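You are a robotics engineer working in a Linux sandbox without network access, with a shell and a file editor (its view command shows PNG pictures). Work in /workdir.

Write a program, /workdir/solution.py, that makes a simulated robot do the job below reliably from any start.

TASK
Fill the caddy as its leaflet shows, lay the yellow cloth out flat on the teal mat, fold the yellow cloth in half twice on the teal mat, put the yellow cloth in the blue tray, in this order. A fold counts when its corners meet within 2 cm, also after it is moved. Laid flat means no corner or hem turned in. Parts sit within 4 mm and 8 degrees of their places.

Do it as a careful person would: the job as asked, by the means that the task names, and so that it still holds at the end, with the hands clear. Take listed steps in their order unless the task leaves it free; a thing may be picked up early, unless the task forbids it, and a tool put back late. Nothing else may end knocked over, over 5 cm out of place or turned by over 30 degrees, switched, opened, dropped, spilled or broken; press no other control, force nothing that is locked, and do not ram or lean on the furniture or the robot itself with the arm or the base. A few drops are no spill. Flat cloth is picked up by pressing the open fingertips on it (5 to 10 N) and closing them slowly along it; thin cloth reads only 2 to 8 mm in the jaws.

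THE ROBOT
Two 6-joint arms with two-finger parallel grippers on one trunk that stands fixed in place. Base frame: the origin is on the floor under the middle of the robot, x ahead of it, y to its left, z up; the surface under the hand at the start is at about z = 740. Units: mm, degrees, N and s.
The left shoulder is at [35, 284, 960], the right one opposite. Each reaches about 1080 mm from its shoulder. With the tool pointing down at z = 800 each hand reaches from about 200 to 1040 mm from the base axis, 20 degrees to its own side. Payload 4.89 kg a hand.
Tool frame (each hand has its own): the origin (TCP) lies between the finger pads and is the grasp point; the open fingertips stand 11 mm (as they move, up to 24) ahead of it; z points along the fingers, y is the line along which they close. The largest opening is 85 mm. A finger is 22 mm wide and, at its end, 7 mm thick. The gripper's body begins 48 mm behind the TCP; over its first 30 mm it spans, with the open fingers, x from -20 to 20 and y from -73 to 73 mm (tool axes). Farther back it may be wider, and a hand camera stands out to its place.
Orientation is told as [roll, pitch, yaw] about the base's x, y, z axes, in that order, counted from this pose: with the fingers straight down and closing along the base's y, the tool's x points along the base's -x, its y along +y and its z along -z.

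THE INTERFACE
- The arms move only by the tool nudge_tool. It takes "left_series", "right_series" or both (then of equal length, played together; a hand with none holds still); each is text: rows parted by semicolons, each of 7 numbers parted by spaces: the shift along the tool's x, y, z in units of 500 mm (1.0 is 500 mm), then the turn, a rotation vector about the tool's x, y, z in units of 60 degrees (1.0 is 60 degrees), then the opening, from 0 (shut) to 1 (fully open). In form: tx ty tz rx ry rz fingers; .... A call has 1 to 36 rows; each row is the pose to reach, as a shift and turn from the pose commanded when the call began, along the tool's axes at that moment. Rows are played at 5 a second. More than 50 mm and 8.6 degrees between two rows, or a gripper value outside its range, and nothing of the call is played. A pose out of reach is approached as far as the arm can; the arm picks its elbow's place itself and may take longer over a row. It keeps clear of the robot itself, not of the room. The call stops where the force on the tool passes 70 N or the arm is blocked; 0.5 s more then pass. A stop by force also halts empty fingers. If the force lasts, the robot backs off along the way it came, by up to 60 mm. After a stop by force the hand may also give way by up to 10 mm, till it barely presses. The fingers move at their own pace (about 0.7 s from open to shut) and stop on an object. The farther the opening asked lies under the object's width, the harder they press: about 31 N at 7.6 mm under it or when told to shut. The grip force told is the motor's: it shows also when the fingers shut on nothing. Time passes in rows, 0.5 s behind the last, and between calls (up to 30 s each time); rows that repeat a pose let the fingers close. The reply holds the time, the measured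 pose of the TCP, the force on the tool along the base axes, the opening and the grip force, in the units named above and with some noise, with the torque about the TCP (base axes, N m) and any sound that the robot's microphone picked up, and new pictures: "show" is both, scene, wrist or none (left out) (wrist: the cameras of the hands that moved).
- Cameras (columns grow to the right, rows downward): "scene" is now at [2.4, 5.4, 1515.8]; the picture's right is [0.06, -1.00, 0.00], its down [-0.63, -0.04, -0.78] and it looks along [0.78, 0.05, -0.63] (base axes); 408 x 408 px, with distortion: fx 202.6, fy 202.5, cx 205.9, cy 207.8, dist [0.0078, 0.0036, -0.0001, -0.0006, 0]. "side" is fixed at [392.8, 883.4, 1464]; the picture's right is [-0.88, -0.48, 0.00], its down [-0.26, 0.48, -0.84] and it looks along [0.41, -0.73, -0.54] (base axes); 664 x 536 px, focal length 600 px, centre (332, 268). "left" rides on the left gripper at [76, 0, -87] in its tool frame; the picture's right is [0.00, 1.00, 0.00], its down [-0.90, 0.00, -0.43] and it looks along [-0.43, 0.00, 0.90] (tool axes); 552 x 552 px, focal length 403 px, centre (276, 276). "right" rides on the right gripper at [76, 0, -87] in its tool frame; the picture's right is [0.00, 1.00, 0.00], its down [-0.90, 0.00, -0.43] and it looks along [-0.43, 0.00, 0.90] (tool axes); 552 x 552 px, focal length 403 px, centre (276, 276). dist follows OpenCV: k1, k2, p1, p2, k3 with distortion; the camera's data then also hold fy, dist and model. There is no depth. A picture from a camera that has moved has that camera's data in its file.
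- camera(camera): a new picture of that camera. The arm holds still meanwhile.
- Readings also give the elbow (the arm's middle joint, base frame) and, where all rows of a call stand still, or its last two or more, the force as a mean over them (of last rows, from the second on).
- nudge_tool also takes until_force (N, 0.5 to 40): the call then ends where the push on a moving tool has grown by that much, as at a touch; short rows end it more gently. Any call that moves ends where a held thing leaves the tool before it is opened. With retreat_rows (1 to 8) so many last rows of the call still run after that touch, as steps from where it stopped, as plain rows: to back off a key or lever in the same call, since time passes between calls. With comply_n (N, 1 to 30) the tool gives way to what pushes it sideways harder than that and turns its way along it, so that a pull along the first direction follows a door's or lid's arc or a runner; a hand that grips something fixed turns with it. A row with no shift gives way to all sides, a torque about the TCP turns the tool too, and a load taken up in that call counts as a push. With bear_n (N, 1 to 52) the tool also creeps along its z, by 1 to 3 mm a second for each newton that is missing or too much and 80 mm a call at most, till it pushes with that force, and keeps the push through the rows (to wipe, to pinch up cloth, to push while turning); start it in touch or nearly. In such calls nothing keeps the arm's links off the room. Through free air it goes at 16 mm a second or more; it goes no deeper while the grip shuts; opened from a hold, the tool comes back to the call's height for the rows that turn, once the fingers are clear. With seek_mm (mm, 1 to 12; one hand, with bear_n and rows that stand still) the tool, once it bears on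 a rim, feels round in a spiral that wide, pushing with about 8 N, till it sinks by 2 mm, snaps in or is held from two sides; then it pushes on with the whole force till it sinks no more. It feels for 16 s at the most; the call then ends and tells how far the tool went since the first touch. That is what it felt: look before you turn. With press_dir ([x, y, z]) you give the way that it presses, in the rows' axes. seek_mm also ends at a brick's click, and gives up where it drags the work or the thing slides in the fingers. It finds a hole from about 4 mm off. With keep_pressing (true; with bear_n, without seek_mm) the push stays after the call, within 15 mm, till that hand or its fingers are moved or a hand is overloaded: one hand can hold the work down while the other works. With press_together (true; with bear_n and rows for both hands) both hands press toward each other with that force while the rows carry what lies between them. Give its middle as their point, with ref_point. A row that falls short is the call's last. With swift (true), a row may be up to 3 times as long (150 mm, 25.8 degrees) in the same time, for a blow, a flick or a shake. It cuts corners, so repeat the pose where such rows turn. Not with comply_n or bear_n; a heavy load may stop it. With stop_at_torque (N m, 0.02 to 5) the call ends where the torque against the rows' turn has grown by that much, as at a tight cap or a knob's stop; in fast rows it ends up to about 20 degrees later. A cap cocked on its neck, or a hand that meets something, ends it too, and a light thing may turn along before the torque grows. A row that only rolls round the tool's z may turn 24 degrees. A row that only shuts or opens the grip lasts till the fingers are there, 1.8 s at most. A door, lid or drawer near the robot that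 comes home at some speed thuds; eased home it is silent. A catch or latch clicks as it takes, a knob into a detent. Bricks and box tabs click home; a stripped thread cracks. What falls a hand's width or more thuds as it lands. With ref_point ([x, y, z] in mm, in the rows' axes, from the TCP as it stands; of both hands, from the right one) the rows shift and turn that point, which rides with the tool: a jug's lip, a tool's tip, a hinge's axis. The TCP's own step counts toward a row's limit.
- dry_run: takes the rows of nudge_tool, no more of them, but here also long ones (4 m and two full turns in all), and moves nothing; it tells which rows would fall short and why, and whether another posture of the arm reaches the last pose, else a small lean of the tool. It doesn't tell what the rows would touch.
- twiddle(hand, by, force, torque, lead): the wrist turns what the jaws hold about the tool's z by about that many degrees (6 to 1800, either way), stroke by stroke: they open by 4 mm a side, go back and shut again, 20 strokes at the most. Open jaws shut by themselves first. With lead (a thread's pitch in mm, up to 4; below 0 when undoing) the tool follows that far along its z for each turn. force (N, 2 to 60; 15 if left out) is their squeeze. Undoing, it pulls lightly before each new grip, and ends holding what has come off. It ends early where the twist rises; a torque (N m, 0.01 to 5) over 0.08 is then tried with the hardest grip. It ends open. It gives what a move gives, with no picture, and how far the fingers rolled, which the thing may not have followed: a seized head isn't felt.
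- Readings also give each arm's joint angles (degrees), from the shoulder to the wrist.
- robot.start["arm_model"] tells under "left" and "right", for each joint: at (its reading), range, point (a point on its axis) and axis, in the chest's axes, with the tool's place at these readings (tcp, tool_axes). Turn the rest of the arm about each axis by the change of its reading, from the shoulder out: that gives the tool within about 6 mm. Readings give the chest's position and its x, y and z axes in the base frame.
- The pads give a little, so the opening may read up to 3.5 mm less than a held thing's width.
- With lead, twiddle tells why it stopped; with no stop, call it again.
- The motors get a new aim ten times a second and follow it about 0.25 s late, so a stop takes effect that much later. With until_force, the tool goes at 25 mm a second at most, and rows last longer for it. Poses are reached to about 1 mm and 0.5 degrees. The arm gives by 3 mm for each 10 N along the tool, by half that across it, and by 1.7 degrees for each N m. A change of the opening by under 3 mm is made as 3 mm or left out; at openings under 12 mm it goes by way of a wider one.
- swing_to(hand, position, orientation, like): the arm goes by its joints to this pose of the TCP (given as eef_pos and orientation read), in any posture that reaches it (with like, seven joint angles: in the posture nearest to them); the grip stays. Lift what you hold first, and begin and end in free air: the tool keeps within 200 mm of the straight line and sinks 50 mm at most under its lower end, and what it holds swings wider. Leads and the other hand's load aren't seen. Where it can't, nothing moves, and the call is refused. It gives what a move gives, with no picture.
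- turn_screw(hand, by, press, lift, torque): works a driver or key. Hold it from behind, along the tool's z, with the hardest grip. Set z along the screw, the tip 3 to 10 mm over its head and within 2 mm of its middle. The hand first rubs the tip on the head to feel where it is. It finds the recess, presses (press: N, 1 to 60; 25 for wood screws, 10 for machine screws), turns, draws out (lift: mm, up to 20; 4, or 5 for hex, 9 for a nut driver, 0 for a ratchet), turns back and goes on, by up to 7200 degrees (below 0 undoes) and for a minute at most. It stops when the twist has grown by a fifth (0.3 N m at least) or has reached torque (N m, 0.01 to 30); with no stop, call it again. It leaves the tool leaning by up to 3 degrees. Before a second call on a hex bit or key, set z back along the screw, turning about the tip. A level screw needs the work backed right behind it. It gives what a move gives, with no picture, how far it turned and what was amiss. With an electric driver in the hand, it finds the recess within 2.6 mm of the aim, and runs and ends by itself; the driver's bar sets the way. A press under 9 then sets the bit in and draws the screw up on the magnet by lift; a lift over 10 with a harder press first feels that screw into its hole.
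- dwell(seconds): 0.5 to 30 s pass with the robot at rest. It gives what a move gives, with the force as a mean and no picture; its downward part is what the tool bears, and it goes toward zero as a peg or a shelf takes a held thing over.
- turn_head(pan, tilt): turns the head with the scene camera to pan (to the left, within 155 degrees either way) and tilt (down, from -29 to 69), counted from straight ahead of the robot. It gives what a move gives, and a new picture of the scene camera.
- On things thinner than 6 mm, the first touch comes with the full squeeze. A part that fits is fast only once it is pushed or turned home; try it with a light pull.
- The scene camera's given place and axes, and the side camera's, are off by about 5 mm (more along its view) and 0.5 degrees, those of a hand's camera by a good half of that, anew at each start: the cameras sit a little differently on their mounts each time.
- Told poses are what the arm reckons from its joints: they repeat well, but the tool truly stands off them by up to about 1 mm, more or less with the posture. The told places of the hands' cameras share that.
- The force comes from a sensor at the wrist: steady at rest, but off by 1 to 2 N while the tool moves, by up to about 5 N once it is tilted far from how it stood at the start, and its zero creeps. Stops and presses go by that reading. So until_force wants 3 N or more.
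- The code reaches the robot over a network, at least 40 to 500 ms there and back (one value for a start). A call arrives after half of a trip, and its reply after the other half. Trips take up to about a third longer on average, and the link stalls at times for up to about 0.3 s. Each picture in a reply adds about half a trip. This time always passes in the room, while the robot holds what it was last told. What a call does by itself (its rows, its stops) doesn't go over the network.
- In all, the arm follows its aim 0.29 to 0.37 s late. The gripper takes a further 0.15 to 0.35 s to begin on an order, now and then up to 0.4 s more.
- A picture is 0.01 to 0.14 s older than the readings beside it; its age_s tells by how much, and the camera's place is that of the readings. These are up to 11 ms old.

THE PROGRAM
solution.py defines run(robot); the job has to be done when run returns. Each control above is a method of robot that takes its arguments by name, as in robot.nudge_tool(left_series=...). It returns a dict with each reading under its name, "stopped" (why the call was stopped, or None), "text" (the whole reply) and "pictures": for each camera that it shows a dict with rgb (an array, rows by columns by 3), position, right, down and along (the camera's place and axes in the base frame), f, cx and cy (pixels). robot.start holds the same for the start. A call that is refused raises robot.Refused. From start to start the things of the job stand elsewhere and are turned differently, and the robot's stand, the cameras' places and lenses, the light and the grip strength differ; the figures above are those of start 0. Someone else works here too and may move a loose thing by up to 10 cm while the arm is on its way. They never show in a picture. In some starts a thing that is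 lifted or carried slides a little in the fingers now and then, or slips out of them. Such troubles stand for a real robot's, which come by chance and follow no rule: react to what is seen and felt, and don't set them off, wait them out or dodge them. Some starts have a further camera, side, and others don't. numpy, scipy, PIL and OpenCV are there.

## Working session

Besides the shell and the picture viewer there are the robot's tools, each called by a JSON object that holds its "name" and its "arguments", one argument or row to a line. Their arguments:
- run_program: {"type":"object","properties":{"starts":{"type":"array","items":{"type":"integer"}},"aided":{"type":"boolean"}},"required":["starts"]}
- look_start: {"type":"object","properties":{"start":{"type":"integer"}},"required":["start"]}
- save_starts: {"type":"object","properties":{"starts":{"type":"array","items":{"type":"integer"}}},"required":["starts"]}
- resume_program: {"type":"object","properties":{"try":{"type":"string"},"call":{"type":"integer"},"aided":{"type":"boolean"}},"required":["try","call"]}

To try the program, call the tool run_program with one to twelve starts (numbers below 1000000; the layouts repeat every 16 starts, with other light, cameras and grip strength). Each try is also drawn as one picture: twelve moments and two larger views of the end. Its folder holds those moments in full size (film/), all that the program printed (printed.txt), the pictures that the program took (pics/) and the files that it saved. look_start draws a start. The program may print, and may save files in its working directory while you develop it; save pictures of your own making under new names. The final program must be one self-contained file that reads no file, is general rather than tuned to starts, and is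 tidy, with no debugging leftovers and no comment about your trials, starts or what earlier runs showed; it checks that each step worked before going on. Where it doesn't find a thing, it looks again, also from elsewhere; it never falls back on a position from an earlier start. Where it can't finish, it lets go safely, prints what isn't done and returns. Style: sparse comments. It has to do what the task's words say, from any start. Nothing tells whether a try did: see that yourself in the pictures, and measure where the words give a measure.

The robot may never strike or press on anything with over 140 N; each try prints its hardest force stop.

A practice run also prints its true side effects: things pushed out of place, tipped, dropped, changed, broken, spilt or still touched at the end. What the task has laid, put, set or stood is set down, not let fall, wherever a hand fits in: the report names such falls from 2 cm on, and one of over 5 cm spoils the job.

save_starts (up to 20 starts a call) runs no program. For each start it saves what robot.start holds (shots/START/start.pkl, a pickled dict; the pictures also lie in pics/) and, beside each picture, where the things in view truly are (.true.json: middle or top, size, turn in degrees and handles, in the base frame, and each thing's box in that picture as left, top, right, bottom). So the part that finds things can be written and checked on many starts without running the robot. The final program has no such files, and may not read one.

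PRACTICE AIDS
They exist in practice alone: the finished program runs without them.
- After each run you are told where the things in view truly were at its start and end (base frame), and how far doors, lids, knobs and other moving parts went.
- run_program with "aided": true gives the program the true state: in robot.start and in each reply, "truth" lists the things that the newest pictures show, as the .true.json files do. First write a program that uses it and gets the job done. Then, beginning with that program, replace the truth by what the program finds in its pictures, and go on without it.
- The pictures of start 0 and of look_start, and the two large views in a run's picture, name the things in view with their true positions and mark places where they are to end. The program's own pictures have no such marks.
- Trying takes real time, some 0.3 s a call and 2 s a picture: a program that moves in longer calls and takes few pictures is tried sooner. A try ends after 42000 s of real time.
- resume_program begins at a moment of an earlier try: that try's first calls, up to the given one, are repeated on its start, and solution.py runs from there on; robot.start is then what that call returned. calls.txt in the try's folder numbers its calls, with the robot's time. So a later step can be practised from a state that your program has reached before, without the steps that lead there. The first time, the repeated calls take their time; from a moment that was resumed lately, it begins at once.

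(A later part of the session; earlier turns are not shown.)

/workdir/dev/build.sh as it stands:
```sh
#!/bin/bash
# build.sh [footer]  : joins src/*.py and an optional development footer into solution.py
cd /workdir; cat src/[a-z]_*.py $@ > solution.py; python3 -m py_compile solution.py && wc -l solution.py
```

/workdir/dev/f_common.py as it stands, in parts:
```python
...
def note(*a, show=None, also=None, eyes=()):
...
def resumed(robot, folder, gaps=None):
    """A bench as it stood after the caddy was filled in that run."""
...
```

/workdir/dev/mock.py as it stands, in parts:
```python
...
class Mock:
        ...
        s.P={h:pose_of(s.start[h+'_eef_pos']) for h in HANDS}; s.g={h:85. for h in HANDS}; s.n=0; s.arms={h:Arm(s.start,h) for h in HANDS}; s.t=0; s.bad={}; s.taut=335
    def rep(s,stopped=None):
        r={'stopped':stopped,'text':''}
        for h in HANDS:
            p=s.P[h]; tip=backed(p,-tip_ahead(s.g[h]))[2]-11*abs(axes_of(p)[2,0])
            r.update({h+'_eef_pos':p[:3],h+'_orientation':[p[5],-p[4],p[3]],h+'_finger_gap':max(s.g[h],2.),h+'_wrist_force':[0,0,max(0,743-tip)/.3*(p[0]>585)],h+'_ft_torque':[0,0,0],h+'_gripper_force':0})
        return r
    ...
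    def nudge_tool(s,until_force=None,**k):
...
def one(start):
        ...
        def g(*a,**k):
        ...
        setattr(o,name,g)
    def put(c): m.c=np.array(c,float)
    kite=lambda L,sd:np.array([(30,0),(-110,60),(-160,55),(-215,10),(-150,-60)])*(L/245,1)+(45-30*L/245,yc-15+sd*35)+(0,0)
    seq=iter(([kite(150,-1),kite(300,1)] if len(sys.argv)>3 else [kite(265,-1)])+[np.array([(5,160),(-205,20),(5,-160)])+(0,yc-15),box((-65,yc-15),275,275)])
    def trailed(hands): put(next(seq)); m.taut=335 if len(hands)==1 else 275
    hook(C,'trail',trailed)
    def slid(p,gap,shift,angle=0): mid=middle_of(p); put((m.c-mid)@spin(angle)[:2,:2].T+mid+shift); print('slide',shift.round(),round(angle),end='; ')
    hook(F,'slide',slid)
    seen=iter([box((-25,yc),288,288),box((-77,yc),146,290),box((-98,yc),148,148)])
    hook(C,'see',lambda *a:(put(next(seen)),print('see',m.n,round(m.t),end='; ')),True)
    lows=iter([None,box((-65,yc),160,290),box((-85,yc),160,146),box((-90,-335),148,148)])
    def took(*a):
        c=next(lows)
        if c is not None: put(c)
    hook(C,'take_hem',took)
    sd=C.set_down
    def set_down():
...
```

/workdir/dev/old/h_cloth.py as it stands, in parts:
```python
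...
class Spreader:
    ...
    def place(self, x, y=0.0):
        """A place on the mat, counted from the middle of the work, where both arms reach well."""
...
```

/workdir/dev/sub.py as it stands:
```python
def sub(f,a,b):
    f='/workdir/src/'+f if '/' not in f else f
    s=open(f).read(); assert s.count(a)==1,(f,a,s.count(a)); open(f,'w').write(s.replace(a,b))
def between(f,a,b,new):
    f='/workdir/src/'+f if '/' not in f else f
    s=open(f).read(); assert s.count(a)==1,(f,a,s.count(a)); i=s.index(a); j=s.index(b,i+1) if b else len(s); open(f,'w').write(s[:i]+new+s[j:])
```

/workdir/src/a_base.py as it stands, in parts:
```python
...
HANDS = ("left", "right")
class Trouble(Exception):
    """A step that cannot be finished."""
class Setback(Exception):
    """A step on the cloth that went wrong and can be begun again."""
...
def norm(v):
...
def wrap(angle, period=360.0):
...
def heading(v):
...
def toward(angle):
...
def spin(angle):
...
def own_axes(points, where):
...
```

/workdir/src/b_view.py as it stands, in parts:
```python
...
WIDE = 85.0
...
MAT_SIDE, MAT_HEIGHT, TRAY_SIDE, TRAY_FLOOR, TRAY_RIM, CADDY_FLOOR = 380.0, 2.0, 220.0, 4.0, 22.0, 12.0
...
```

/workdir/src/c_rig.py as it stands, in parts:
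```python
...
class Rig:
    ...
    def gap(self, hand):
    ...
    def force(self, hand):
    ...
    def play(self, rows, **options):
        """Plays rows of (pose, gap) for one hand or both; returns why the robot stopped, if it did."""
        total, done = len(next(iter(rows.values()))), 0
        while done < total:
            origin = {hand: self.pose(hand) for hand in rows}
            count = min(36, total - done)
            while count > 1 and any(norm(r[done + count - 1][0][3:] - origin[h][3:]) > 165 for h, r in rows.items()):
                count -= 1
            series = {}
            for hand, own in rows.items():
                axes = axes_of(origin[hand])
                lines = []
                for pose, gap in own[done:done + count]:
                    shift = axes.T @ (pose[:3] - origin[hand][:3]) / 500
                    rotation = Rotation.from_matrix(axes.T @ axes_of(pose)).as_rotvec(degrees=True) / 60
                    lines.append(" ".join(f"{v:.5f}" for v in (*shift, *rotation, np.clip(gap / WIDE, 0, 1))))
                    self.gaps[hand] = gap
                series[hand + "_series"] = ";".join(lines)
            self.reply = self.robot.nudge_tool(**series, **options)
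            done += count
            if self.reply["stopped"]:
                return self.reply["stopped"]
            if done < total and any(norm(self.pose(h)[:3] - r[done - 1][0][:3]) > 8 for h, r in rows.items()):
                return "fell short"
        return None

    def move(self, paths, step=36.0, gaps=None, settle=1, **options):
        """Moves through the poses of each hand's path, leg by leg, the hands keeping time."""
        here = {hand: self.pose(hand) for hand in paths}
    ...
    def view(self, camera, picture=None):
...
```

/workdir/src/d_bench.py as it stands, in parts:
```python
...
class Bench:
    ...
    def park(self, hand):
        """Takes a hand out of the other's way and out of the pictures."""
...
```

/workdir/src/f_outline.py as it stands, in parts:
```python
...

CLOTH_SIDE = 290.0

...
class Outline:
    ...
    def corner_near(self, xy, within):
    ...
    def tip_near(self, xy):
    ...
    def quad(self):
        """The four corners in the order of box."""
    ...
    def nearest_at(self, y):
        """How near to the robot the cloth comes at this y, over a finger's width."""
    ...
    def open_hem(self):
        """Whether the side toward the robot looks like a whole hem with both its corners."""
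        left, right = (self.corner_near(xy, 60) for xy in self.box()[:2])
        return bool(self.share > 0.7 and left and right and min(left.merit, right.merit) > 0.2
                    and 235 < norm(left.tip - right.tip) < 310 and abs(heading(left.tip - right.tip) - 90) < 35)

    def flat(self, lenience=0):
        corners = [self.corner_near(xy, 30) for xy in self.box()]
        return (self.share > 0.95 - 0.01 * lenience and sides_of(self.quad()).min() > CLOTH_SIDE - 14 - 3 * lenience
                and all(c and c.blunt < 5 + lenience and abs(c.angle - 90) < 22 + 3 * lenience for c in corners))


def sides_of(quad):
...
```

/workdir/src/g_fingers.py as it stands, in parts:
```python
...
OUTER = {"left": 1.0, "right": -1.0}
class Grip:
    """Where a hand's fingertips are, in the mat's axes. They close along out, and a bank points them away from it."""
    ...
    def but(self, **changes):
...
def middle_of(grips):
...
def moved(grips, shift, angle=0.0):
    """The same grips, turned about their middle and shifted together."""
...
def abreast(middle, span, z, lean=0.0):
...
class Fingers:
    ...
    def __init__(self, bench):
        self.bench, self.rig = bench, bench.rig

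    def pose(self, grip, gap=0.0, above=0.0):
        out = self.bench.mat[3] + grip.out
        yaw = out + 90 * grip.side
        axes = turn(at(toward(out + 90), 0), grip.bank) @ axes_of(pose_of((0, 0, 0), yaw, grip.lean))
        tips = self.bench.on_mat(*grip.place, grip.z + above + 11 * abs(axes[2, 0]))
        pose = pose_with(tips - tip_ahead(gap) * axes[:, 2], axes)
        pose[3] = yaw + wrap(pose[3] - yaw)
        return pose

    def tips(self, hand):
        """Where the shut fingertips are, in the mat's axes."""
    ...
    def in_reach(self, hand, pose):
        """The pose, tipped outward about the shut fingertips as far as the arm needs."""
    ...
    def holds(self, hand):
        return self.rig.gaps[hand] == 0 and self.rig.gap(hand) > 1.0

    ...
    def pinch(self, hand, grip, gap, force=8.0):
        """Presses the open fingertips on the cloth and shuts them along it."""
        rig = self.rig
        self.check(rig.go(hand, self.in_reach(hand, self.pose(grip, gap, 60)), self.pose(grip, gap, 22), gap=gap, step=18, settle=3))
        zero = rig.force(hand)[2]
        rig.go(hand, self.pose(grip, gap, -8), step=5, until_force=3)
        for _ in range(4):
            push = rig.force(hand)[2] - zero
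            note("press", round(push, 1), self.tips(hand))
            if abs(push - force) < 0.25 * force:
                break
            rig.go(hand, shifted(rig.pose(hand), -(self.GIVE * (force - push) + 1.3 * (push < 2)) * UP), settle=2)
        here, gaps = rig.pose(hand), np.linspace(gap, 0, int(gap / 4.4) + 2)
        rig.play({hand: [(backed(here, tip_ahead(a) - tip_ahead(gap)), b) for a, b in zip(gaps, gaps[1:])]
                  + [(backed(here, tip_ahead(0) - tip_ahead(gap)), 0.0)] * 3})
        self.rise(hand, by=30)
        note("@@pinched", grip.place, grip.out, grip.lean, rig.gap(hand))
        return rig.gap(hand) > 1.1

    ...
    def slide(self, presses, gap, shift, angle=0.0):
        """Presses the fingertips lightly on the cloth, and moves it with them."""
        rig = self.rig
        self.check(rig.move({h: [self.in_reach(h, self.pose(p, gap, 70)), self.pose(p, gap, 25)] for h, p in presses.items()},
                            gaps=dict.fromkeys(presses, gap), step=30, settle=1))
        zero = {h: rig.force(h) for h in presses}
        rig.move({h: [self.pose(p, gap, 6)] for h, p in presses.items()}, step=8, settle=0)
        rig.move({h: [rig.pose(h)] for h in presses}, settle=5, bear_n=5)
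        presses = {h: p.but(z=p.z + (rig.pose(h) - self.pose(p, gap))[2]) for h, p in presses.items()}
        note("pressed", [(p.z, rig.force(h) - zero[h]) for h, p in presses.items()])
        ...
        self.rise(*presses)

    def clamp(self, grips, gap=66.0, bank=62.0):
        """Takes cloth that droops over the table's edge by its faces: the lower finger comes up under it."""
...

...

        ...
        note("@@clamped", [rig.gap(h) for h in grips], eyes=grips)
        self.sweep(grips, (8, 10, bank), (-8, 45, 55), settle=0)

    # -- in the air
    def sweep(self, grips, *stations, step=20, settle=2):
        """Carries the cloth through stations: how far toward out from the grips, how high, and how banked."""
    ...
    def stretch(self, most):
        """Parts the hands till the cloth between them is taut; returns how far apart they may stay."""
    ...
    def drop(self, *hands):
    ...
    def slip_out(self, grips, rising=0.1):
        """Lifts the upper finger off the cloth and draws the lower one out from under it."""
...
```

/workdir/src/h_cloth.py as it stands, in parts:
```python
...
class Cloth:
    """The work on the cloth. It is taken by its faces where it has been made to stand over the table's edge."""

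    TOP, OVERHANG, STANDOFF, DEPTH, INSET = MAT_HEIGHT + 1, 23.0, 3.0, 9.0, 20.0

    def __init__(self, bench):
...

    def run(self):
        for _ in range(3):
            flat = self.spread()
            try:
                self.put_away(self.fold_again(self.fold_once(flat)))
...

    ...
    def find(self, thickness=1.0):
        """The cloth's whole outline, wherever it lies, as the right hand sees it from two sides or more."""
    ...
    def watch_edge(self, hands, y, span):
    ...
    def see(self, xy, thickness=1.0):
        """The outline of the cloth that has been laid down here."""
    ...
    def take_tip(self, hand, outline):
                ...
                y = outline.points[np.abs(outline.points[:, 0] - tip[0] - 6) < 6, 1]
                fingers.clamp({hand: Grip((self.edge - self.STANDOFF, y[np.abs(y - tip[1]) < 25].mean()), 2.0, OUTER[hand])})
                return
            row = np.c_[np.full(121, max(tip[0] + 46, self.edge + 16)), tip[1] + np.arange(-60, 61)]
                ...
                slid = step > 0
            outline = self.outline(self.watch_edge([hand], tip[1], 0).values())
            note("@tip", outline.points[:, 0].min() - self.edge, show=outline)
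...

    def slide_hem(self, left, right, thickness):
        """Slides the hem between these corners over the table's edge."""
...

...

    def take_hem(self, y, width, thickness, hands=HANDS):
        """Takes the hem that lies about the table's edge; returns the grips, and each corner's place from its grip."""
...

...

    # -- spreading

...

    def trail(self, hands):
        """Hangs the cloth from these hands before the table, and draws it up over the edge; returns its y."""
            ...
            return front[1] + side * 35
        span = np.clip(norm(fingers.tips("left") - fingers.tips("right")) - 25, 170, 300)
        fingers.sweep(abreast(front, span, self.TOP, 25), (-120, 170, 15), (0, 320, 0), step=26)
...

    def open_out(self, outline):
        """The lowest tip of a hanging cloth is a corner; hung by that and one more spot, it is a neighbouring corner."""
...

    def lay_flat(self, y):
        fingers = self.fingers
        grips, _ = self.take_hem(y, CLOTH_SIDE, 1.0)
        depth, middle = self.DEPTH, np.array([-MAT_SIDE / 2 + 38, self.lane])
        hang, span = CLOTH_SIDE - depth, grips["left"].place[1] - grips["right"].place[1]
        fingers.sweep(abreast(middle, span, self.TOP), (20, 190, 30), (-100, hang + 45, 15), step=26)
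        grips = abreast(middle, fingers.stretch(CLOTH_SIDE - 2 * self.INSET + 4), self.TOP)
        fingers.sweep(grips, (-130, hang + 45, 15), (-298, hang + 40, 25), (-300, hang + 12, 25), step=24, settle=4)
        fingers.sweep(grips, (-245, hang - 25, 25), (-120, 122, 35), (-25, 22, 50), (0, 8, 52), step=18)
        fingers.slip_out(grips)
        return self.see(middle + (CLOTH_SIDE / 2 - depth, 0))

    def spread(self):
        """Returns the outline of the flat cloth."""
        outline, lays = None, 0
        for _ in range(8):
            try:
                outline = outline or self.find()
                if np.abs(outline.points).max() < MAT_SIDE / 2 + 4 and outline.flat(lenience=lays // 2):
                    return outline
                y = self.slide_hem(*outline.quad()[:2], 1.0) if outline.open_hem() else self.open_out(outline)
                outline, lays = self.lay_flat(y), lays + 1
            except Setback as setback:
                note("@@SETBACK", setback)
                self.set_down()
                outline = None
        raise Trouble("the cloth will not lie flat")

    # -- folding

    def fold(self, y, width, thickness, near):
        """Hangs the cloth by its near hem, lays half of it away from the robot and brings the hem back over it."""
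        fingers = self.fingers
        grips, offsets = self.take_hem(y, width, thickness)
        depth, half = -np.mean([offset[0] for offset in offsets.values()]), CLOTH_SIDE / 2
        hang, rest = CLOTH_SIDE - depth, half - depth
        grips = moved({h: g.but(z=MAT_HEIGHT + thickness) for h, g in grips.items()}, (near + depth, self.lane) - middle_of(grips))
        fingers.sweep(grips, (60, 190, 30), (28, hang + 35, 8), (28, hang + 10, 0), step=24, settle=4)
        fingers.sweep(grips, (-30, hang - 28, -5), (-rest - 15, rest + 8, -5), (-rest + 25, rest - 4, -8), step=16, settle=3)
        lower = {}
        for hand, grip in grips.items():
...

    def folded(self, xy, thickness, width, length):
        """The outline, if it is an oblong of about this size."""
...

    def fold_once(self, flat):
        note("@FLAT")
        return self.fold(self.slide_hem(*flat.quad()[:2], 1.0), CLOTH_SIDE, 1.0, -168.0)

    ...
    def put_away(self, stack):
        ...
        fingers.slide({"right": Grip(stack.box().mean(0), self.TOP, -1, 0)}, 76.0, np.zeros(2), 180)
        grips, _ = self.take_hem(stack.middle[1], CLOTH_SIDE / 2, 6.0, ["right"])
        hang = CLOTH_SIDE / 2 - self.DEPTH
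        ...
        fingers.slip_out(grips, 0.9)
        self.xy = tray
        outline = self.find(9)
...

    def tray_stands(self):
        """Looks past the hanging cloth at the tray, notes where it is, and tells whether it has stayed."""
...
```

```bash
cd /workdir && PYTHONPATH=dev python3 - <<'EOF'
from sub import *
sub('c_rig.py','''            self.reply = self.robot.nudge_tool(**series, **options)
            done += count
            if self.reply["stopped"]:
                return self.reply["stopped"]
            if done < total and any(norm(self.pose(h)[:3] - r[done - 1][0][:3]) > 8 for h, r in rows.items()):
                return "fell short"
''','''            try:
                self.reply = self.robot.nudge_tool(**series, **options)
            except self.robot.Refused as refusal:
                return str(refusal)
            done += count
            if self.reply["stopped"]:
                return self.reply["stopped"]
            if "bear_n" not in options and any(norm(self.pose(h)[:3] - r[done - 1][0][:3]) > 14 for h, r in rows.items()):
                return "the arm falls short"
''')
sub('g_fingers.py','''        self.bench, self.rig = bench, bench.rig

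    def pose''','''        self.bench, self.rig = bench, bench.rig
        self.empty = dict.fromkeys(HANDS, 0.5)

    def feel_empty(self):
        """Notes what the jaws read when they are shut on nothing."""
        self.rig.grip(dict.fromkeys(HANDS, 0.0))
        self.empty = {hand: self.rig.gap(hand) for hand in HANDS}
        note("empty", self.empty)
        self.rig.grip(dict.fromkeys(HANDS, WIDE))

    def pose''')
sub('g_fingers.py','self.rig.gap(hand) > 1.0','self.rig.gap(hand) > self.empty[hand] + 0.25')
sub('g_fingers.py','return rig.gap(hand) > 1.1','return self.holds(hand)')
sub('g_fingers.py','''        rig.move({h: [self.pose(p, gap, 6)] for h, p in presses.items()}, step=8, settle=0)
        rig.move({h: [rig.pose(h)] for h in presses}, settle=5, bear_n=5)
''','''        rig.move({h: [self.pose(p, gap, 5)] for h, p in presses.items()}, step=8, settle=0)
        for _ in range(4):
            rig.move({h: [rig.pose(h)] for h in presses}, settle=5, bear_n=5)
            if min((rig.force(h) - zero[h])[2] for h in presses) > 1.8:
                break
''')
sub('h_cloth.py','''    def run(self):
        for _ in range(3):''','''    def run(self):
        self.bench.park("left")
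        self.fingers.feel_empty()
        for _ in range(3):''')
sub('h_cloth.py','self.watch_edge([hand], tip[1], 0)','self.watch_edge([hand], tip[1], 200)')
between('h_cloth.py','    def take_hem(','    # -- spreading','''    def take_hem(self, y, inset, thickness, hands=HANDS):
        """Takes the hem that lies about the table's edge, this far in from its corners; returns the grips."""
        fingers = self.fingers
        for attempt in range(5):
            views = self.watch_edge(hands, y, 220 * (len(hands) - 1))
            box = self.outline(views.values(), thickness).box()
            own = {hand: self.outline([views.get(hand, views["right"])], thickness) for hand in HANDS}
            corners = {hand: own[hand].tip_near(xy) for hand, xy in zip(HANDS, box)}
            narrow = len(hands) > 1 and norm(box[0] - box[1]) < 200
            grips = {hand: Grip((self.edge - self.STANDOFF, corners[hand][1] - OUTER[hand] * inset), 2.0, OUTER[hand],
                                lean=24.0 * narrow) for hand in hands}
            over = np.array([self.edge - own[hand].nearest_at(grip.place[1]) for hand, grip in grips.items()])
            note("@hem", over, [c.round() for c in corners.values()], show=own["left"], also=own["right"])
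            if np.abs(over - self.OVERHANG).max() < 10:
                fingers.clamp(grips)
                # A crease that stands on end keeps the jaws from gripping the layers around it.
                if max(map(self.rig.gap, hands)) < 6:
                    fingers.lift(grips)
                    return grips
                fingers.slip_out(grips)
                inset += 14 * (attempt + 1) * (-1) ** attempt
                continue
            ends = list(corners.values())
            if len(hands) > 1 and np.isfinite(over).all():
                ends = [np.array([self.edge - o, corner[1]]) for o, corner in zip(over, ends)]
            y = self.slide_hem(*ends)
        raise Setback("the hem cannot be taken")

    def set_down(self):
        """Lays on the mat whatever the hands may still hold, and frees them."""
        rig, fingers = self.rig, self.fingers
        for hand in HANDS:
            x, _, z = fingers.tips(hand)
            if rig.gaps[hand] == 0 and z < 85 and x > self.edge - 20:
                fingers.drop(hand)
        holding = [hand for hand in HANDS if rig.gaps[hand] == 0]
        for hand in HANDS:
            if hand not in holding:
                self.bench.park(hand)
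        if holding:
            self.xy = np.array([60.0, self.lane])
            grips = abreast(self.xy, 170 * (len(holding) - 1), self.TOP)
            rig.move({h: [fingers.in_reach(h, fingers.pose(grips[h], 0, z)) for z in (fingers.tips(h)[2], 15)] for h in holding}, step=20)
            fingers.drop(*holding)

''')
sub('h_cloth.py','def slide_hem(self, left, right, thickness):','def slide_hem(self, left, right):')
sub('g_fingers.py','''        self.sweep(grips, (8, 10, bank), (-8, 45, 55), settle=0)
''','''
    def lift(self, grips):
        self.sweep(grips, (8, 10, 62), (-8, 45, 55), settle=0)
''')
sub('h_cloth.py','''                fingers.clamp({hand: Grip((self.edge - self.STANDOFF, y[np.abs(y - tip[1]) < 25].mean()), 2.0, OUTER[hand])})
''','''                grips = {hand: Grip((self.edge - self.STANDOFF, y[np.abs(y - tip[1]) < 25].mean()), 2.0, OUTER[hand])}
                fingers.clamp(grips)
                fingers.lift(grips)
''')
between('h_cloth.py','    def lay_flat(','    def folded(','''    def lay_flat(self, y):
        """Hangs the cloth by its near hem, with its side hems free to fall open, and lays it toward the robot."""
        fingers = self.fingers
        grips = self.take_hem(y, self.CLEAR, 1.0)
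        middle, hang = np.array([-MAT_SIDE / 2 + 38, self.lane]), CLOTH_SIDE - self.DEPTH
        span = grips["left"].place[1] - grips["right"].place[1]
        fingers.sweep(abreast(middle, span, self.TOP, 8), (20, 190, 30), (-100, hang + 45, 15), step=26)
        grips = abreast(middle, fingers.stretch(span + 6), self.TOP, 8)
        fingers.sweep(grips, (-130, hang + 45, 15), (-298, hang + 40, 25), (-300, hang + 12, 25), step=24, settle=4)
        fingers.sweep(grips, (-245, hang - 25, 25), (-120, 122, 35), (-25, 22, 50), (0, 8, 52), step=18)
        fingers.slip_out(grips)
        return self.see(middle + (CLOTH_SIDE / 2 - self.DEPTH, 0))

    def turn_over(self, y):
        """Brings the far hem to the front, so that the near one gets its turn to hang free."""
        self.take_hem(y, self.CLEAR, 1.0)
        y = self.trail(HANDS)
        self.fingers.drop(*HANDS)
        return y

    def spread(self):
        """Returns the outline of the flat cloth."""
        outline, lays = None, 0
        for _ in range(9):
            try:
                outline = outline or self.find()
                if np.abs(outline.points).max() < MAT_SIDE / 2 + 4 and outline.flat(lenience=max(0, lays - 1)):
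                    return outline
                y = self.slide_hem(*outline.quad()[:2]) if outline.open_hem() else self.open_out(outline)
                if lays and outline.open_hem():
                    y = self.turn_over(y)
                outline, lays = self.lay_flat(y), lays + 1
            except Setback as setback:
                note("@@SETBACK", setback)
                self.set_down()
                outline = None
        raise Trouble("the cloth will not lie flat")

    # -- folding

    def fold(self, y, width, thickness, near):
        """Hangs the cloth by its near hem, draws half of it up over the table's edge and brings the hem back over that."""
        fingers = self.fingers
        grips = self.take_hem(y, self.INSET, thickness)
        offsets = {hand: np.array([-self.DEPTH, side * self.INSET]) for hand, side in OUTER.items()}
        hang, rest = CLOTH_SIDE - self.DEPTH, CLOTH_SIDE / 2 - self.DEPTH
        grips = moved({h: g.but(z=MAT_HEIGHT + thickness) for h, g in grips.items()}, (near + self.DEPTH, self.lane) - middle_of(grips))
        front = near + self.DEPTH - self.edge + 50
        fingers.sweep(grips, (front - 40, 190, 30), (front, hang + 30, 8), step=24, settle=3)
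        fingers.sweep(grips, (front, hang - 35, 0), (-60, hang - 35, -5), (-rest - 28, rest + 8, -5), (-rest + 25, rest - 4, -8),
                      step=16, settle=3)
        lower = {}
        for hand, grip in grips.items():
            outline = self.outline([self.rig.view(hand)], thickness)
            corner = outline.corner_near(grip.place + offsets[hand], 55)
            note("@lower", hand, corner and (corner.tip - grip.place - offsets[hand], corner.tip, corner.merit), show=outline)
            if corner is None:
                raise Setback("the lower hem does not lie flat")
            lower[hand] = corner.tip
        angle = heading(lower["left"] - lower["right"]) - heading(sum(OUTER[h] * (g.place + offsets[h]) for h, g in grips.items()))
        ends = np.mean([lower[h] - spin(angle)[:2, :2] @ offsets[h] for h in HANDS], 0)
        grips = moved(grips, ends - middle_of(grips), angle)
        fingers.sweep(grips, (-rest + 30, rest - 8, 5), (-65, 90, 25), (-30, 48, 42), step=14)
        fingers.sweep(grips, (0, 9 + thickness, 50), step=10)
        note("@@placed", eyes=grips)
        fingers.slip_out(grips)
        return self.folded(ends + (rest / 2, 0), 3 * thickness, width, CLOTH_SIDE / 2)

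''')
sub('h_cloth.py','self.slide_hem(*flat.quad()[:2], 1.0)','self.slide_hem(*flat.quad()[:2])')
sub('h_cloth.py','''    TOP, OVERHANG, STANDOFF, DEPTH, INSET = MAT_HEIGHT + 1, 23.0, 3.0, 9.0, 20.0
''','''    TOP, OVERHANG, STANDOFF = MAT_HEIGHT + 1, 23.0, 3.0
    # How deep a hem lies in the jaws, and how far from its corners it is held for folding and for spreading.
    DEPTH, INSET, CLEAR = 9.0, 20.0, 42.0
''')
between('h_cloth.py','        grips, _ = self.take_hem(stack.middle[1]','        self.xy = tray','''        grips = self.take_hem(stack.middle[1], CLOTH_SIDE / 4, 6.0, ["right"])
        hang = CLOTH_SIDE / 2 - self.DEPTH
        fingers.sweep(grips, (-60, 110, 35), (-90, hang + 60, 10), settle=0)
        for _ in range(4):
            out, tray = 180 + wrap(bench.tray[3] - bench.mat[3], 90), own_axes(bench.tray, bench.mat)
            grips = {"right": Grip(tray + 58 * toward(out), TRAY_FLOOR, -1, out)}
            fingers.sweep(grips, (-150, hang + 70, 10), step=26, settle=3)
            if self.tray_stands():
                break
        # The tray's far rim combs the free corners straight.
        fingers.sweep(grips, (-215, hang + 60, 10), (-215, hang - 8, 10), step=16)
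        fingers.sweep(grips, (-130, hang - 12, 15), (-55, hang - 60, 25), (0, 12, 40), step=14)
        fingers.slip_out(grips, 0.9)
''')
sub('f_outline.py','''        return (self.share > 0.95 - 0.01 * lenience and sides_of(self.quad()).min() > CLOTH_SIDE - 14 - 3 * lenience
''','''        return (self.share > 0.97 - 0.01 * lenience and sides_of(self.quad()).min() > CLOTH_SIDE - 6 - 3 * lenience
                and sides_of(self.box()).min() > CLOTH_SIDE - 1 - lenience
''')
sub('h_cloth.py','''        span = np.clip(norm(fingers.tips("left") - fingers.tips("right")) - 25, 170, 300)''','''        span = np.clip(norm(fingers.tips("left") - fingers.tips("right")) - 25, 170, 300)''')
EOF
sed -i 's/^    def rep(s,stopped=None):/    Refused=KeyboardInterrupt\n    def rep(s,stopped=None):/; s/max(s.g\[h\],2.)/max(s.g[h],2. if s.n>4 else .3)/' dev/mock.py; python3 dev/mock.py 0,6,11 | cut -c1-250
```

```text
slide [-48.   0.] 0; slide [-64.   0.] 0; slide [-60.   0.] 0; see 92 241; slide [-95.   0.] 0; Traceback (most recent call last):
  File "/workdir/dev/mock.py", line 88, in <module>
    for s in sys.argv[1].split(','): one(int(s))
                                     ~~~^^^^^^^^
  File "/workdir/dev/mock.py", line 85, in one
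    t=time.time(); C.run(); b.park('right'); print('\nstart',start,y0,'ok',m.n,round(m.t),round(time.time()-t))
                   ~~~~~^^
  File "/workdir/src/h_cloth.py", line 23, in run
    flat = self.spread()
  File "/workdir/src/h_cloth.py", line 293, in spread
    y = self.turn_over(y)
  File "/workdir/src/h_cloth.py", line 279, in turn_over
    y = self.trail(HANDS)
  File "/workdir/dev/mock.py", line 63, in g
    if not before: fn(*a,**k)
                   ~~^^^^^^^^
  File "/workdir/dev/mock.py", line 69, in trailed
    def trailed(hands): put(next(seq)); m.taut=335 if len(hands)==1 else 275
                            ~~~~^^^^^
StopIteration
```

```bash
cd /workdir && PYTHONPATH=dev python3 - <<'EOF'
from sub import *
sub('f_outline.py','CLOTH_SIDE = 290.0','CLOTH_SIDE = 295.0')
sub('f_outline.py','''        return (self.share > 0.97 - 0.01 * lenience and sides_of(self.quad()).min() > CLOTH_SIDE - 6 - 3 * lenience
                and sides_of(self.box()).min() > CLOTH_SIDE - 1 - lenience
''','''        return (self.share > 0.94 - 0.01 * lenience and sides_of(self.quad()).min() > CLOTH_SIDE - 11 - 3 * lenience
                and sides_of(self.box()).min() > CLOTH_SIDE - 6 - lenience
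''')
sub('f_outline.py','self.share > 0.7 and','self.share > 0.68 and')
sub('h_cloth.py','(-100, hang + 45, 15), step=26)','(-100, hang + 40, 15), step=26)')
sub('h_cloth.py','(-130, hang + 45, 15), (-298, hang + 40, 25), (-300, hang + 12, 25)','(-130, hang + 40, 15), (-298, hang + 35, 25), (-300, hang + 7, 25)')
sub('h_cloth.py','(-245, hang - 25, 25)','(-245, hang - 30, 25)')
sub('h_cloth.py','(front, hang + 30, 8)','(front, hang + 25, 8)')
EOF
sed -i 's/box((-25,yc),288,288)/box((-25,yc),295,295)/' dev/mock.py; python3 dev/mock.py 0,6,11 | cut -c1-250
```

```text
slide [-48.   0.] 0; slide [-64.   0.] 0; slide [-60.   0.] 0; see 92 241; slide [-91.  -0.] 0; see 116 301; slide [-30.  12.] 90; see 141 368; slide [0. 0.] 180; slide [-87.  -0.] 0; 
start 0 0.0 ok 177 473 6
    hands y_flat:266/take_hem:200/slide_hem:166/slide_to:173/slide:135 28
    hands lay_flat:266/take_hem:179/watch_edge:79/watch:74 28
    hands lay_flat:266/take_hem:189/clamp:159 32
    hands lay_flat:266/take_hem:189/clamp:160 32
    hands lay_flat:266/take_hem:189/clamp:162 32
    hands lay_flat:266/take_hem:189/clamp:165 32
    hands lay_flat:266/take_hem:192/lift:169/sweep:175 32
    hands fold_once:340/fold:306/take_hem:179/watch_edge:79/watch:74 34
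    roomright put_away:368/slip_out:204 7
slide [-48.   0.] 0; slide [-64.   0.] 0; slide [-60.   0.] 0; see 91 241; slide [-91.  -0.] 0; see 115 302; slide [-30. -13.] -90; see 140 369; slide [0. 0.] 180; slide [-87.   0.] 0; 
start 6 200.0 ok 176 474 6
    hands y_flat:266/take_hem:200/slide_hem:166/slide_to:173/slide:135 28
    hands lay_flat:266/take_hem:179/watch_edge:79/watch:74 28
    hands lay_flat:266/take_hem:189/clamp:159 32
    hands lay_flat:266/take_hem:189/clamp:160 32
    hands lay_flat:266/take_hem:189/clamp:162 32
    hands lay_flat:266/take_hem:189/clamp:165 32
    hands lay_flat:266/take_hem:192/lift:169/sweep:175 32
    hands fold_once:340/fold:306/take_hem:179/watch_edge:79/watch:74 34
    roomright put_away:368/slip_out:204 7
slide [-48.   0.] 0; slide [-64.   0.] 0; slide [-60.   0.] 0; see 92 243; slide [-91.  -0.] 0; see 116 304; slide [-30.  12.] 90; see 141 371; slide [0. 0.] 180; slide [-87.  -0.] 0; 
start 11 -200.0 ok 177 476 6
    hands y_flat:266/take_hem:200/slide_hem:166/slide_to:173/slide:135 28
    hands lay_flat:266/take_hem:179/watch_edge:79/watch:74 28
    hands lay_flat:266/take_hem:189/clamp:159 32
    hands lay_flat:266/take_hem:189/clamp:160 32
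    hands lay_flat:266/take_hem:189/clamp:162 32
    hands lay_flat:266/take_hem:189/clamp:165 32
    hands lay_flat:266/take_hem:192/lift:169/sweep:175 32
    hands fold_once:340/fold:306/take_hem:179/watch_edge:79/watch:74 34
    roomleft fold_again:349/fold:326/sweep:175 6
    roomright put_away:368/slip_out:204 7
```

```bash
cd /workdir && PYTHONPATH=dev python3 - <<'EOF'
from sub import *
sub('h_cloth.py','''            narrow = len(hands) > 1 and norm(box[0] - box[1]) < 200
''','''            lean = np.clip((250 + 2 * inset - norm(box[0] - box[1])) / 6, 0, 24) * (len(hands) - 1)
''')
sub('h_cloth.py','''2.0, OUTER[hand],
                                lean=24.0 * narrow) for hand in hands}''','''2.0, OUTER[hand], lean=lean)
                     for hand in hands}''')
EOF
cat > dev/f_x.py <<'EOF'
def run(robot):
    try:
        bench = resumed(robot, "039_start5"); c = Cloth(bench)
        c.xy = np.array([-15.0, -15.0])
        c.run()
        note("@@end")
    except Late:
        note("LATE")
    except Exception:
        note(_tb.format_exc()); print(_tb.format_exc()[-200:]); note("@@end")
EOF
dev/build.sh dev/f_common.py dev/f_x.py; sed -n 248,252p runs/039_start5/calls.txt
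```

```text
1944 solution.py
248 529.7 s nudge_tool
249 529.9 s camera
250 530.3 s camera
251 534.7 s nudge_tool
252 536.2 s nudge_tool
```

{"name": "resume_program", "arguments": {
  "try": "039_start5",
  "call": 250,
  "aided": true
}}

```text
start 5: the program ran to its end; ended at 1086 s after 305 calls; force stops 0; side effects: none; picture: runs/040_start5/film.png
truly, at the start (base frame, mm): pouring caddy middle [894.0, 521.0, 762.0], turned 104.0 degrees; three-well mould middle [755.0, 160.0, 750.0], turned -10.0 degrees; pink silicone cup middle [707.0, 57.0, 773.0], turned -32.0 degrees; pink mica pot middle [969.0, 168.0, 762.0], turned 134.0 degrees; pink stirring rod middle [652.0, 350.0, 800.0], turned -8.0 degrees; white silicone cup middle [799.0, -57.0, 773.0], turned -155.0 degrees; white mica pot middle [705.0, 236.0, 762.0], turned 54.0 degrees; white stirring rod middle [660.0, 406.0, 800.0], turned -8.0 degrees; yellow cloth middle [975.0, -199.0, 758.0], its own corners [[913.0, -185.0, 741.0], [937.0, -309.0, 741.0], [969.0, -299.0, 741.0], [1067.0, -85.0, 741.0]], 31% lying open; teal mat top [820.0, 100.0, 742.0], turned -90.0 degrees; pour tray top [730.0, -235.0, 744.0], turned -90.0 degrees; rod block middle [656.0, 378.0, 757.0], turned -98.0 degrees; blue tray middle [730.0, -235.0, 751.0], turned -90.0 degrees
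truly, at the end (base frame, mm): pouring caddy middle [894.0, 521.0, 762.0], turned 104.0 degrees; three-well mould middle [940.0, 532.0, 760.0], turned 103.0 degrees; pink silicone cup middle [872.0, 436.0, 783.0], turned -38.0 degrees; pink mica pot middle [961.0, 450.0, 772.0], turned 107.0 degrees; pink stirring rod middle [851.0, 486.0, 807.0], turned -5.0 degrees; white silicone cup middle [834.0, 586.0, 783.0], turned -80.0 degrees; white mica pot middle [919.0, 615.0, 772.0], turned 128.0 degrees; white stirring rod middle [839.0, 532.0, 807.0], turned 6.0 degrees; yellow cloth middle [730.0, -240.0, 747.0], its own corners [[790.0, -320.0, 745.0], [799.0, -311.0, 746.0], [798.0, -316.0, 746.0], [796.0, -310.0, 749.0]], 26% lying open; teal mat top [820.0, 100.0, 742.0], turned -90.0 degrees; pour tray top [730.0, -235.0, 744.0], turned -90.0 degrees; blue tray middle [730.0, -235.0, 751.0], turned -90.0 degrees; rod block middle [656.0, 378.0, 757.0], turned -98.0 degrees
```

```bash
cd /workdir; cat > dev/lg.sh <<'EOF'
#!/bin/bash
# lg.sh RUN "STARTS" PATTERN [width]
for s in $2; do echo "== $s"; grep -E "^\[[0-9]+ [0-9]+s [0-9]+r\] @*($3)" /workdir/runs/$1_start$s/log.txt | sed -E 's/stopped in row.*got/STOP/; s/ [0-9]+s [0-9]+r\]/]/; s/\(([01]\.[0-9]+)\)/\1/g; s/@//g' | cut -c1-${4:-220}; done
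EOF
chmod +x dev/lg.sh; dev/lg.sh 040 5 'empty|find|see|stretch|SETB|lower|TRAY|tray|hem|clamped|swept.*T |end|placed' 240
```

```text
== 5
[2] empty {'left': 0.0, 'right': 0.0} | 
[7] find 2 0.93 | T -166,110,2 131,113,2 134,-148,5 -162,-155,2 o=0.94 d=297,261,296,265,396,397
[16] hem [23.7 24.2] [[-264, 129], [-266, -158]] | T -257,111,-14 35,108,2 33,-153,4 -259,-154,-15 o=0.95 d=292,261,293,265,393,394
[27] clamped [1.6, 1.6] | T -263,109,-2 35,108,2 33,-153,4 -262,-151,7 o=0.95 d=298,261,295,260,395,394
[31] swept (-100, 326.0, 15) [(1.6, [-52, 88, 330]), (1.6, [-50, -116, 329])] | T -73,119,339 -63,110,42 -65,-148,43 -57,-151,338 o=0.09 d=297,258,295,270,399,395
[33] stretch 203.73 208.56 None [0.4 -1.7 0.2] [1.1 1.8 -0.1] | 
[34] swept (-300, 293.0, 25) [(1.6, [148, 88, 298]), (1.6, [148, -117, 297])] | T 126,119,305 147,109,9 149,-149,10 142,-153,304 o=0.07 d=297,258,294,272,399,395
[36] swept (0, 8, 52) [(1.6, [-153, 87, 13]), (1.6, [-152, -117, 12])] | T -164,110,2 134,112,2 136,-148,4 -159,-152,20 o=0.93 d=298,260,295,263,396,395
[42] see 0.93 True [281 300.7] [278 297 272 302] [(88, 2, 1.0), (86, 3, 1.0), (90, 1, 1.0), (92, 3, 1.0)] | T -164,109,2 134,112,2 136,-148,4 -161,-154,2 o=0.93 d=298,260,297,263,395,397
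[52] hem [23 22.3] [[-263, 129], [-265, -156]] | T -257,111,-12 36,109,2 35,-152,4 -259,-153,-11 o=0.95 d=293,261,294,264,393,395
[63] clamped [1.6, 1.6] | T -261,109,-3 36,109,2 35,-152,4 -259,-148,3 o=0.94 d=297,261,294,257,395,391
[67] swept (0, 320, 0) [(1.6, [-295, 58, 328]), (1.2, [-295, -119, 328])] | T -317,88,333 -304,48,42 -271,-148,32 -288,-153,328 o=0.13 d=294,199,297,243,385,350
[69] stretch 177.57 212.23 STOP [0.8 -1.3 0.6] [0.4 -0.2 -0.9] | 
[71] swept (0, 15, -5) [(1.6, [74, 73, 19]), (1.2, [75, -130, 19])] | T 80,124,27 -209,100,15 -208,-168,0 80,-164,23 o=0.93 d=290,268,289,288,411,392
[77] hem [-32 -34] [[-211, 109], [-209, -167]] | T 86,119,15 -209,100,15 -208,-168,0 88,-167,2 o=0.95 d=296,268,296,286,411,400
[86] hem [20.1 20.4] [[-264, 109], [-264, -171]] | T 33,116,16 -263,93,2 -257,-167,-17 32,-171,2 o=0.92 d=297,261,290,287,407,396
[97] clamped [1.6, 1.6] | T 33,116,16 -263,101,12 -263,-167,5 32,-171,2 o=0.93 d=296,268,295,287,410,401
[101] swept (-100, 326.0, 15) [(1.6, [-52, 82, 330]), (1.6, [-52, -114, 331])] | T -65,129,42 -32,115,336 -61,-150,341 -73,-154,44 o=0.11 d=296,267,297,283,409,399
[103] stretch 195.78 201.95 None [0.6 -0.6 0 ] [1.3 1.5 -0.3] | 
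[104] swept (-300, 293.0, 25) [(1.6, [148, 84, 297]), (1.6, [148, -113, 296])] | T 147,133,9 167,117,304 139,-151,304 135,-150,9 o=0.1 d=296,269,295,283,410,399
[106] swept (0, 8, 52) [(1.6, [-152, 83, 11]), (1.6, [-153, -115, 13])] | T 134,137,9 -161,122,19 -162,-152,21 133,-156,2 o=0.98 d=296,274,296,293,414,405
[112] see 0.96 True [291.5 300.3] [279 298 290 298] [(85, 3, 1.0), (90, 1, 1.0), (88, 2, 1.0), (89, 2, 1.0)] | T 134,137,9 -161,120,18 -164,-155,2 133,-156,2 o=0.98 d=296,275,297,293,417,404
[121] hem [21 21] [[-262, 126], [-263, -157]] | T 35,138,9 -261,116,12 -256,-155,-14 35,-154,2 o=0.96 d=297,272,291,292,414,401
[132] clamped [1.6, 1.6] | T 35,139,9 -261,124,14 -260,-154,4 35,-154,2 o=0.97 d=296,278,295,293,416,406
[136] swept (0, 320, 0) [(1.6, [-295, 56, 328]), (1.6, [-295, -118, 327])] | T -307,69,35 -275,90,317 -294,-158,325 -307,-145,40 o=0.13 d=285,249,286,214,369,365
[138] stretch 174.27 202.49 STOP [0.7 -1.6 0 ] [0.6 0.8 -1 ] | 
[140] swept (0, 15, -5) [(1.6, [74, 66, 20]), (1.6, [74, -126, 18])] | T -207,127,0 84,91,3 76,-165,25 -208,-168,0 o=0.96 d=293,257,285,295,407,390
[146] hem [-31 -32] [[-207, 127], [-210, -168]] | T -207,127,0 85,97,2 88,-166,6 -208,-168,0 o=0.99 d=294,263,296,295,416,395
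[155] hem [21.5 22.3] [[-264, 131], [-264, -169]] | T -258,128,-11 35,115,2 33,-168,6 -258,-166,-14 o=0.98 d=294,283,292,294,415,406
[166] clamped [1.6, 1.6] | T -262,127,3 35,115,2 33,-168,6 -261,-164,6 o=0.98 d=297,283,294,291,417,407
[170] swept (-100, 326.0, 15) [(1.6, [-52, 93, 330]), (1.6, [-52, -121, 331])] | T -66,126,339 -78,119,44 -63,-160,40 -55,-159,337 o=0.09 d=295,279,297,285,414,405
[172] stretch 214.10 221.36 None [0.8 -1.2 0.7] [1 1.2 -0.1] | 
[173] swept (-300, 293.0, 25) [(1.6, [148, 94, 297]), (1.6, [148, -123, 297])] | T 133,128,303 143,121,9 152,-158,7 145,-161,301 o=0.08 d=294,279,294,289,412,406
[175] swept (0, 8, 52) [(1.6, [-152, 94, 12]), (1.6, [-151, -124, 10])] | T -162,129,9 134,130,5 138,-158,6 -156,-161,15 o=1.0 d=296,288,294,290,415,411
[181] see 0.99 True [296.3 302.5] [291 296 284 303] [(90, 2, 1.0), (90, 3, 1.0), (89, 2, 1.0), (95, 2, 1.0)] | T -163,131,2 134,130,5 138,-158,6 -157,-163,2 o=1.0 d=297,288,295,294,417,413
[191] hem [24 23] [[-265, 135], [-263, -166]] | T -260,132,-11 34,125,5 34,-164,6 -258,-163,-12 o=1.0 d=295,289,293,295,418,410
[202] clamped [1.6, 1.6] | T -262,131,7 34,125,5 34,-164,6 -259,-161,5 o=1.0 d=296,289,293,292,418,409
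[206] swept (131.5, 311.0, 8) [(1.6, [-290, 114, 314]), (1.6, [-290, -144, 315])] | T -291,131,326 -305,123,29 -282,-161,26 -291,-160,324 o=0.07 d=297,285,298,291,419,409
[208] swept (-113.5, 134.5, -8) [(1.6, [-45, 116, 137]), (1.6, [-45, -145, 137])] | T -43,133,149 -157,123,18 -160,-160,2 -43,-160,146 o=0.52 d=174,283,186,293,348,331
[210] lower left ([9.3, -20.5], [-158.7, 114.6], 0.80) | T -43,133,149 -157,123,18 -160,-160,2 -43,-160,146 o=0.52 d=174,283,186,293,348,331
[211] lower right ([8.7, 5.6], [-159.3, -159.4], 1.0) | T -43,133,149 -157,123,18 -160,-160,2 -43,-160,146 o=0.52 d=174,283,186,293,348,331
[212] swept (-30, 48, 42) [(1.6, [-120, 108, 51]), (1.6, [-120, -153, 51])] | T -128,124,60 -154,125,16 -162,-162,2 -127,-168,58 o=0.52 d=51,287,66,292,294,297
[214] swept (0, 10.0, 50) [(1.6, [-150, 107, 14]), (1.6, [-150, -153, 14])] | T -159,124,21 -155,129,11 -167,-163,2 -158,-168,19 o=0.51 d=12,292,20,292,288,297
[215] placed | T -159,124,21 -155,129,11 -167,-163,2 -158,-168,19 o=0.51 d=12,292,20,292,288,297
[222] see 0.5 True [300.8 152.1] [290 144 298 151] [(90, 1, 1.0), (94, 2, 1.0), (87, 4, 0.9), (107, 4, 0.2)] | T -162,125,7 -155,130,9 -167,-163,2 -158,-170,3 o=0.52 d=9,293,11,295,288,300
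[232] hem [26.6 23.1] [[-265, 61], [-263, -91]] | T 31,61,5 37,54,6 -255,58,-9 -263,50,-7 o=0.52 d=9,292,11,294,286,300
[243] clamped [2.0, 2.0] | T 31,61,5 37,54,6 -254,57,4 -262,51,9 o=0.52 d=9,291,11,293,285,299
[247] swept (123.5, 311.0, 8) [(2.0, [-290, 41, 320]), (2.0, [-291, -72, 321])] | T -294,57,34 -295,47,32 -290,56,323 -291,50,331 o=0.05 d=10,291,10,297,289,299
[249] swept (-113.5, 134.5, -8) [(2.0, [-53, 41, 143]), (2.0, [-54, -71, 143])] | T -165,59,5 -174,49,5 -53,57,146 -51,50,154 o=0.27 d=13,186,11,188,180,193
[251] lower left ([10.7, -0.8], [-165.3, 60.5], 0.85) | T -165,59,5 -174,49,5 -53,57,146 -51,50,154 o=0.27 d=13,186,11,188,180,193
[252] lower right ([0.9, 2.5], [-175.1, -88.7], 0.77) | T -165,59,5 -174,49,5 -53,57,146 -51,50,154 o=0.27 d=13,186,11,188,180,193
[253] swept (-30, 48, 42) [(2.0, [-128, 40, 57]), (2.0, [-136, -73, 56])] | T -165,59,5 -174,49,5 -128,56,58 -135,50,65 o=0.27 d=13,71,12,68,65,72
[255] swept (0, 12.0, 50) [(2.0, [-157, 41, 20]), (2.0, [-164, -71, 20])] | T -164,60,5 -173,50,5 -158,57,21 -166,51,27 o=0.26 d=13,23,12,24,17,23
[256] placed | T -164,60,5 -173,50,5 -158,57,21 -166,51,27 o=0.26 d=13,23,12,24,17,23
[263] see 0.24 True [147.9 149.8] [143 145 150 149] [(90, 2, 1.0), (81, 5, 0.8), (90, 5, 0.9), (91, 4, 0.9)] | T -164,60,2 -174,51,2 -171,55,4 -171,52,8 o=0.26 d=13,5,5,12,9,7
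[274] hem [-70] [[-169, 58], [-172, -90]] | T -34,-100,2 -23,-90,2 -27,-94,4 -27,-91,8 o=0.26 d=15,6,5,13,9,7
[282] hem [29] [[-268, 54], [-269, -91]] | T -124,-97,2 -115,-87,2 -118,-92,4 -119,-89,7 o=0.27 d=13,6,4,11,8,7
[288] clamped [3.2] | T -125,-97,2 -115,-88,2 -118,-92,4 -121,-89,7 o=0.27 d=13,5,5,10,9,8
[292] swept (-150, 208.5, 10) [(2.8, [1, -335, 214])] | T -26,-410,84 -20,-400,79 -1,-406,76 26,-393,79 o=0.07 d=13,20,30,55,27,47
[294] tray [0.3 -0.3 0 -0.1 0 0 ] (1.0, 0.46) | T -21,-411,83 -15,-401,78 -3,-406,76 28,-394,79 o=0.07 d=13,13,33,52,20,44
[295] swept (-215, 130.5, 10) [(2.8, [66, -335, 134])] | T 45,-411,4 49,-401,0 58,-407,1 93,-394,0 o=0.07 d=11,11,37,51,14,45
[297] swept (0, 12, 40) [(2.8, [-149, -335, 17])] | T -30,-420,4 -20,-411,5 -21,-416,5 -23,-410,8 o=0.25 d=13,5,7,13,10,4
[304] find 2 0.24 | T -29,-420,4 -20,-411,5 -21,-416,5 -23,-410,8 o=0.26 d=13,5,7,12,9,4
[304] TRAY [150.7 148.8] | T -29,-420,4 -20,-411,5 -21,-416,5 -23,-410,8 o=0.26 d=13,5,7,12,9,4
[304] end | T -29,-420,4 -20,-411,5 -21,-416,5 -23,-410,8 o=0.26 d=13,5,7,12,9,4
```

```bash
cd /workdir && grep -v '^ ' runs/034_start12/log.txt | cut -c1-200 | head -40; ls runs/034_start12/pics | grep png | tail -8 | tr '\n' ' '
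```

```text
[24 59s 51r] {'left': [0.2, -0.1, -0.1, 0.8, -0.7, -0.1], 'right': [0.1, 0.2, 0.2, -0 , 3.4, -0.2]} [821 199.9 740.4 0 0 0 ] [888.7 602.7 740.4 112.8 0 0 ] [730.7 -135.6 740.4 0.1 0 0 ] -240.5 | 
[27 65s 56r] bring purple mould left True 0 310 293 [865 256.5 742.4 129.7] | 
[29 68s 60r] seen [-0.9 0.4 0 0.1] | 
[32 76s 67r] gripped 46.3 14.8 None | 
[33 78s 70r] lifted 46.3 13.9 None | 
[35 82s 80r] carried 46.3 14.6 | 
[35 82s 80r] hold 0.78 [-0 -0.4 0 -0.7 0 0 ] | 
[35 82s 80r] caddy [-0.1 0.3 0 -0 ] [0.7 0.5] | 
[37 86s 87r] down [-0.1 -0.1 4.4] [0.5 -0.1 0.2] | 
[39 88s 91r] carried 46.1 14.5 | 
[39 88s 91r] hold 0.45 [0.6 -0.1 0 -0.3 -4.8 -2.1] | 
[39 88s 91r] caddy [-0 -0.1 0 0 ] [0.8 0.5] | 
[41 92s 97r] down [-0.1 -0 6.1] [0.4 0.1 0.3] | 
[43 94s 100r] carried 46.1 14.3 | 
[43 94s 100r] hold 0.42 [0.7 0 0 -0.3 -7.5 -3.3] | 
[43 94s 100r] caddy [-0.1 0.2 0 -0 ] [0.8 0.5] | 
[45 98s 106r] down [0.1 -0.3 5.6] [-0.1 -0.3 0.4] | 
[47 99s 109r] carried 46.1 14.3 | 
[47 99s 109r] hold 0.41 [3 -0.1 -0 0.2 4.2 2.5] | 
[47 99s 109r] caddy [0.2 0.1 0 0 ] [0.8 0.5] | 
[49 103s 115r] down [-0.3 0 6.2] [0.6 -0.4 0.4] | 
[51 105s 118r] carried 46.1 14.6 | 
[51 105s 118r] hold 0.42 [2.7 -0.1 -0 0.3 4 2.3] | 
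[51 105s 118r] caddy [-0 0 0 0] [0.8 0.5] | 
[53 109s 123r] down [-0.1 -0.8 6.1] [-0.1 -0.3 -0.1] | 
[53 109s 124r] Traceback (most recent call last):
<run_path>.Trouble: no free way for the left hand
031_right.png 035_left.png 038_left.png 046_left.png 051_left.png 056_left.png 061_left.png 066_left.png 
```

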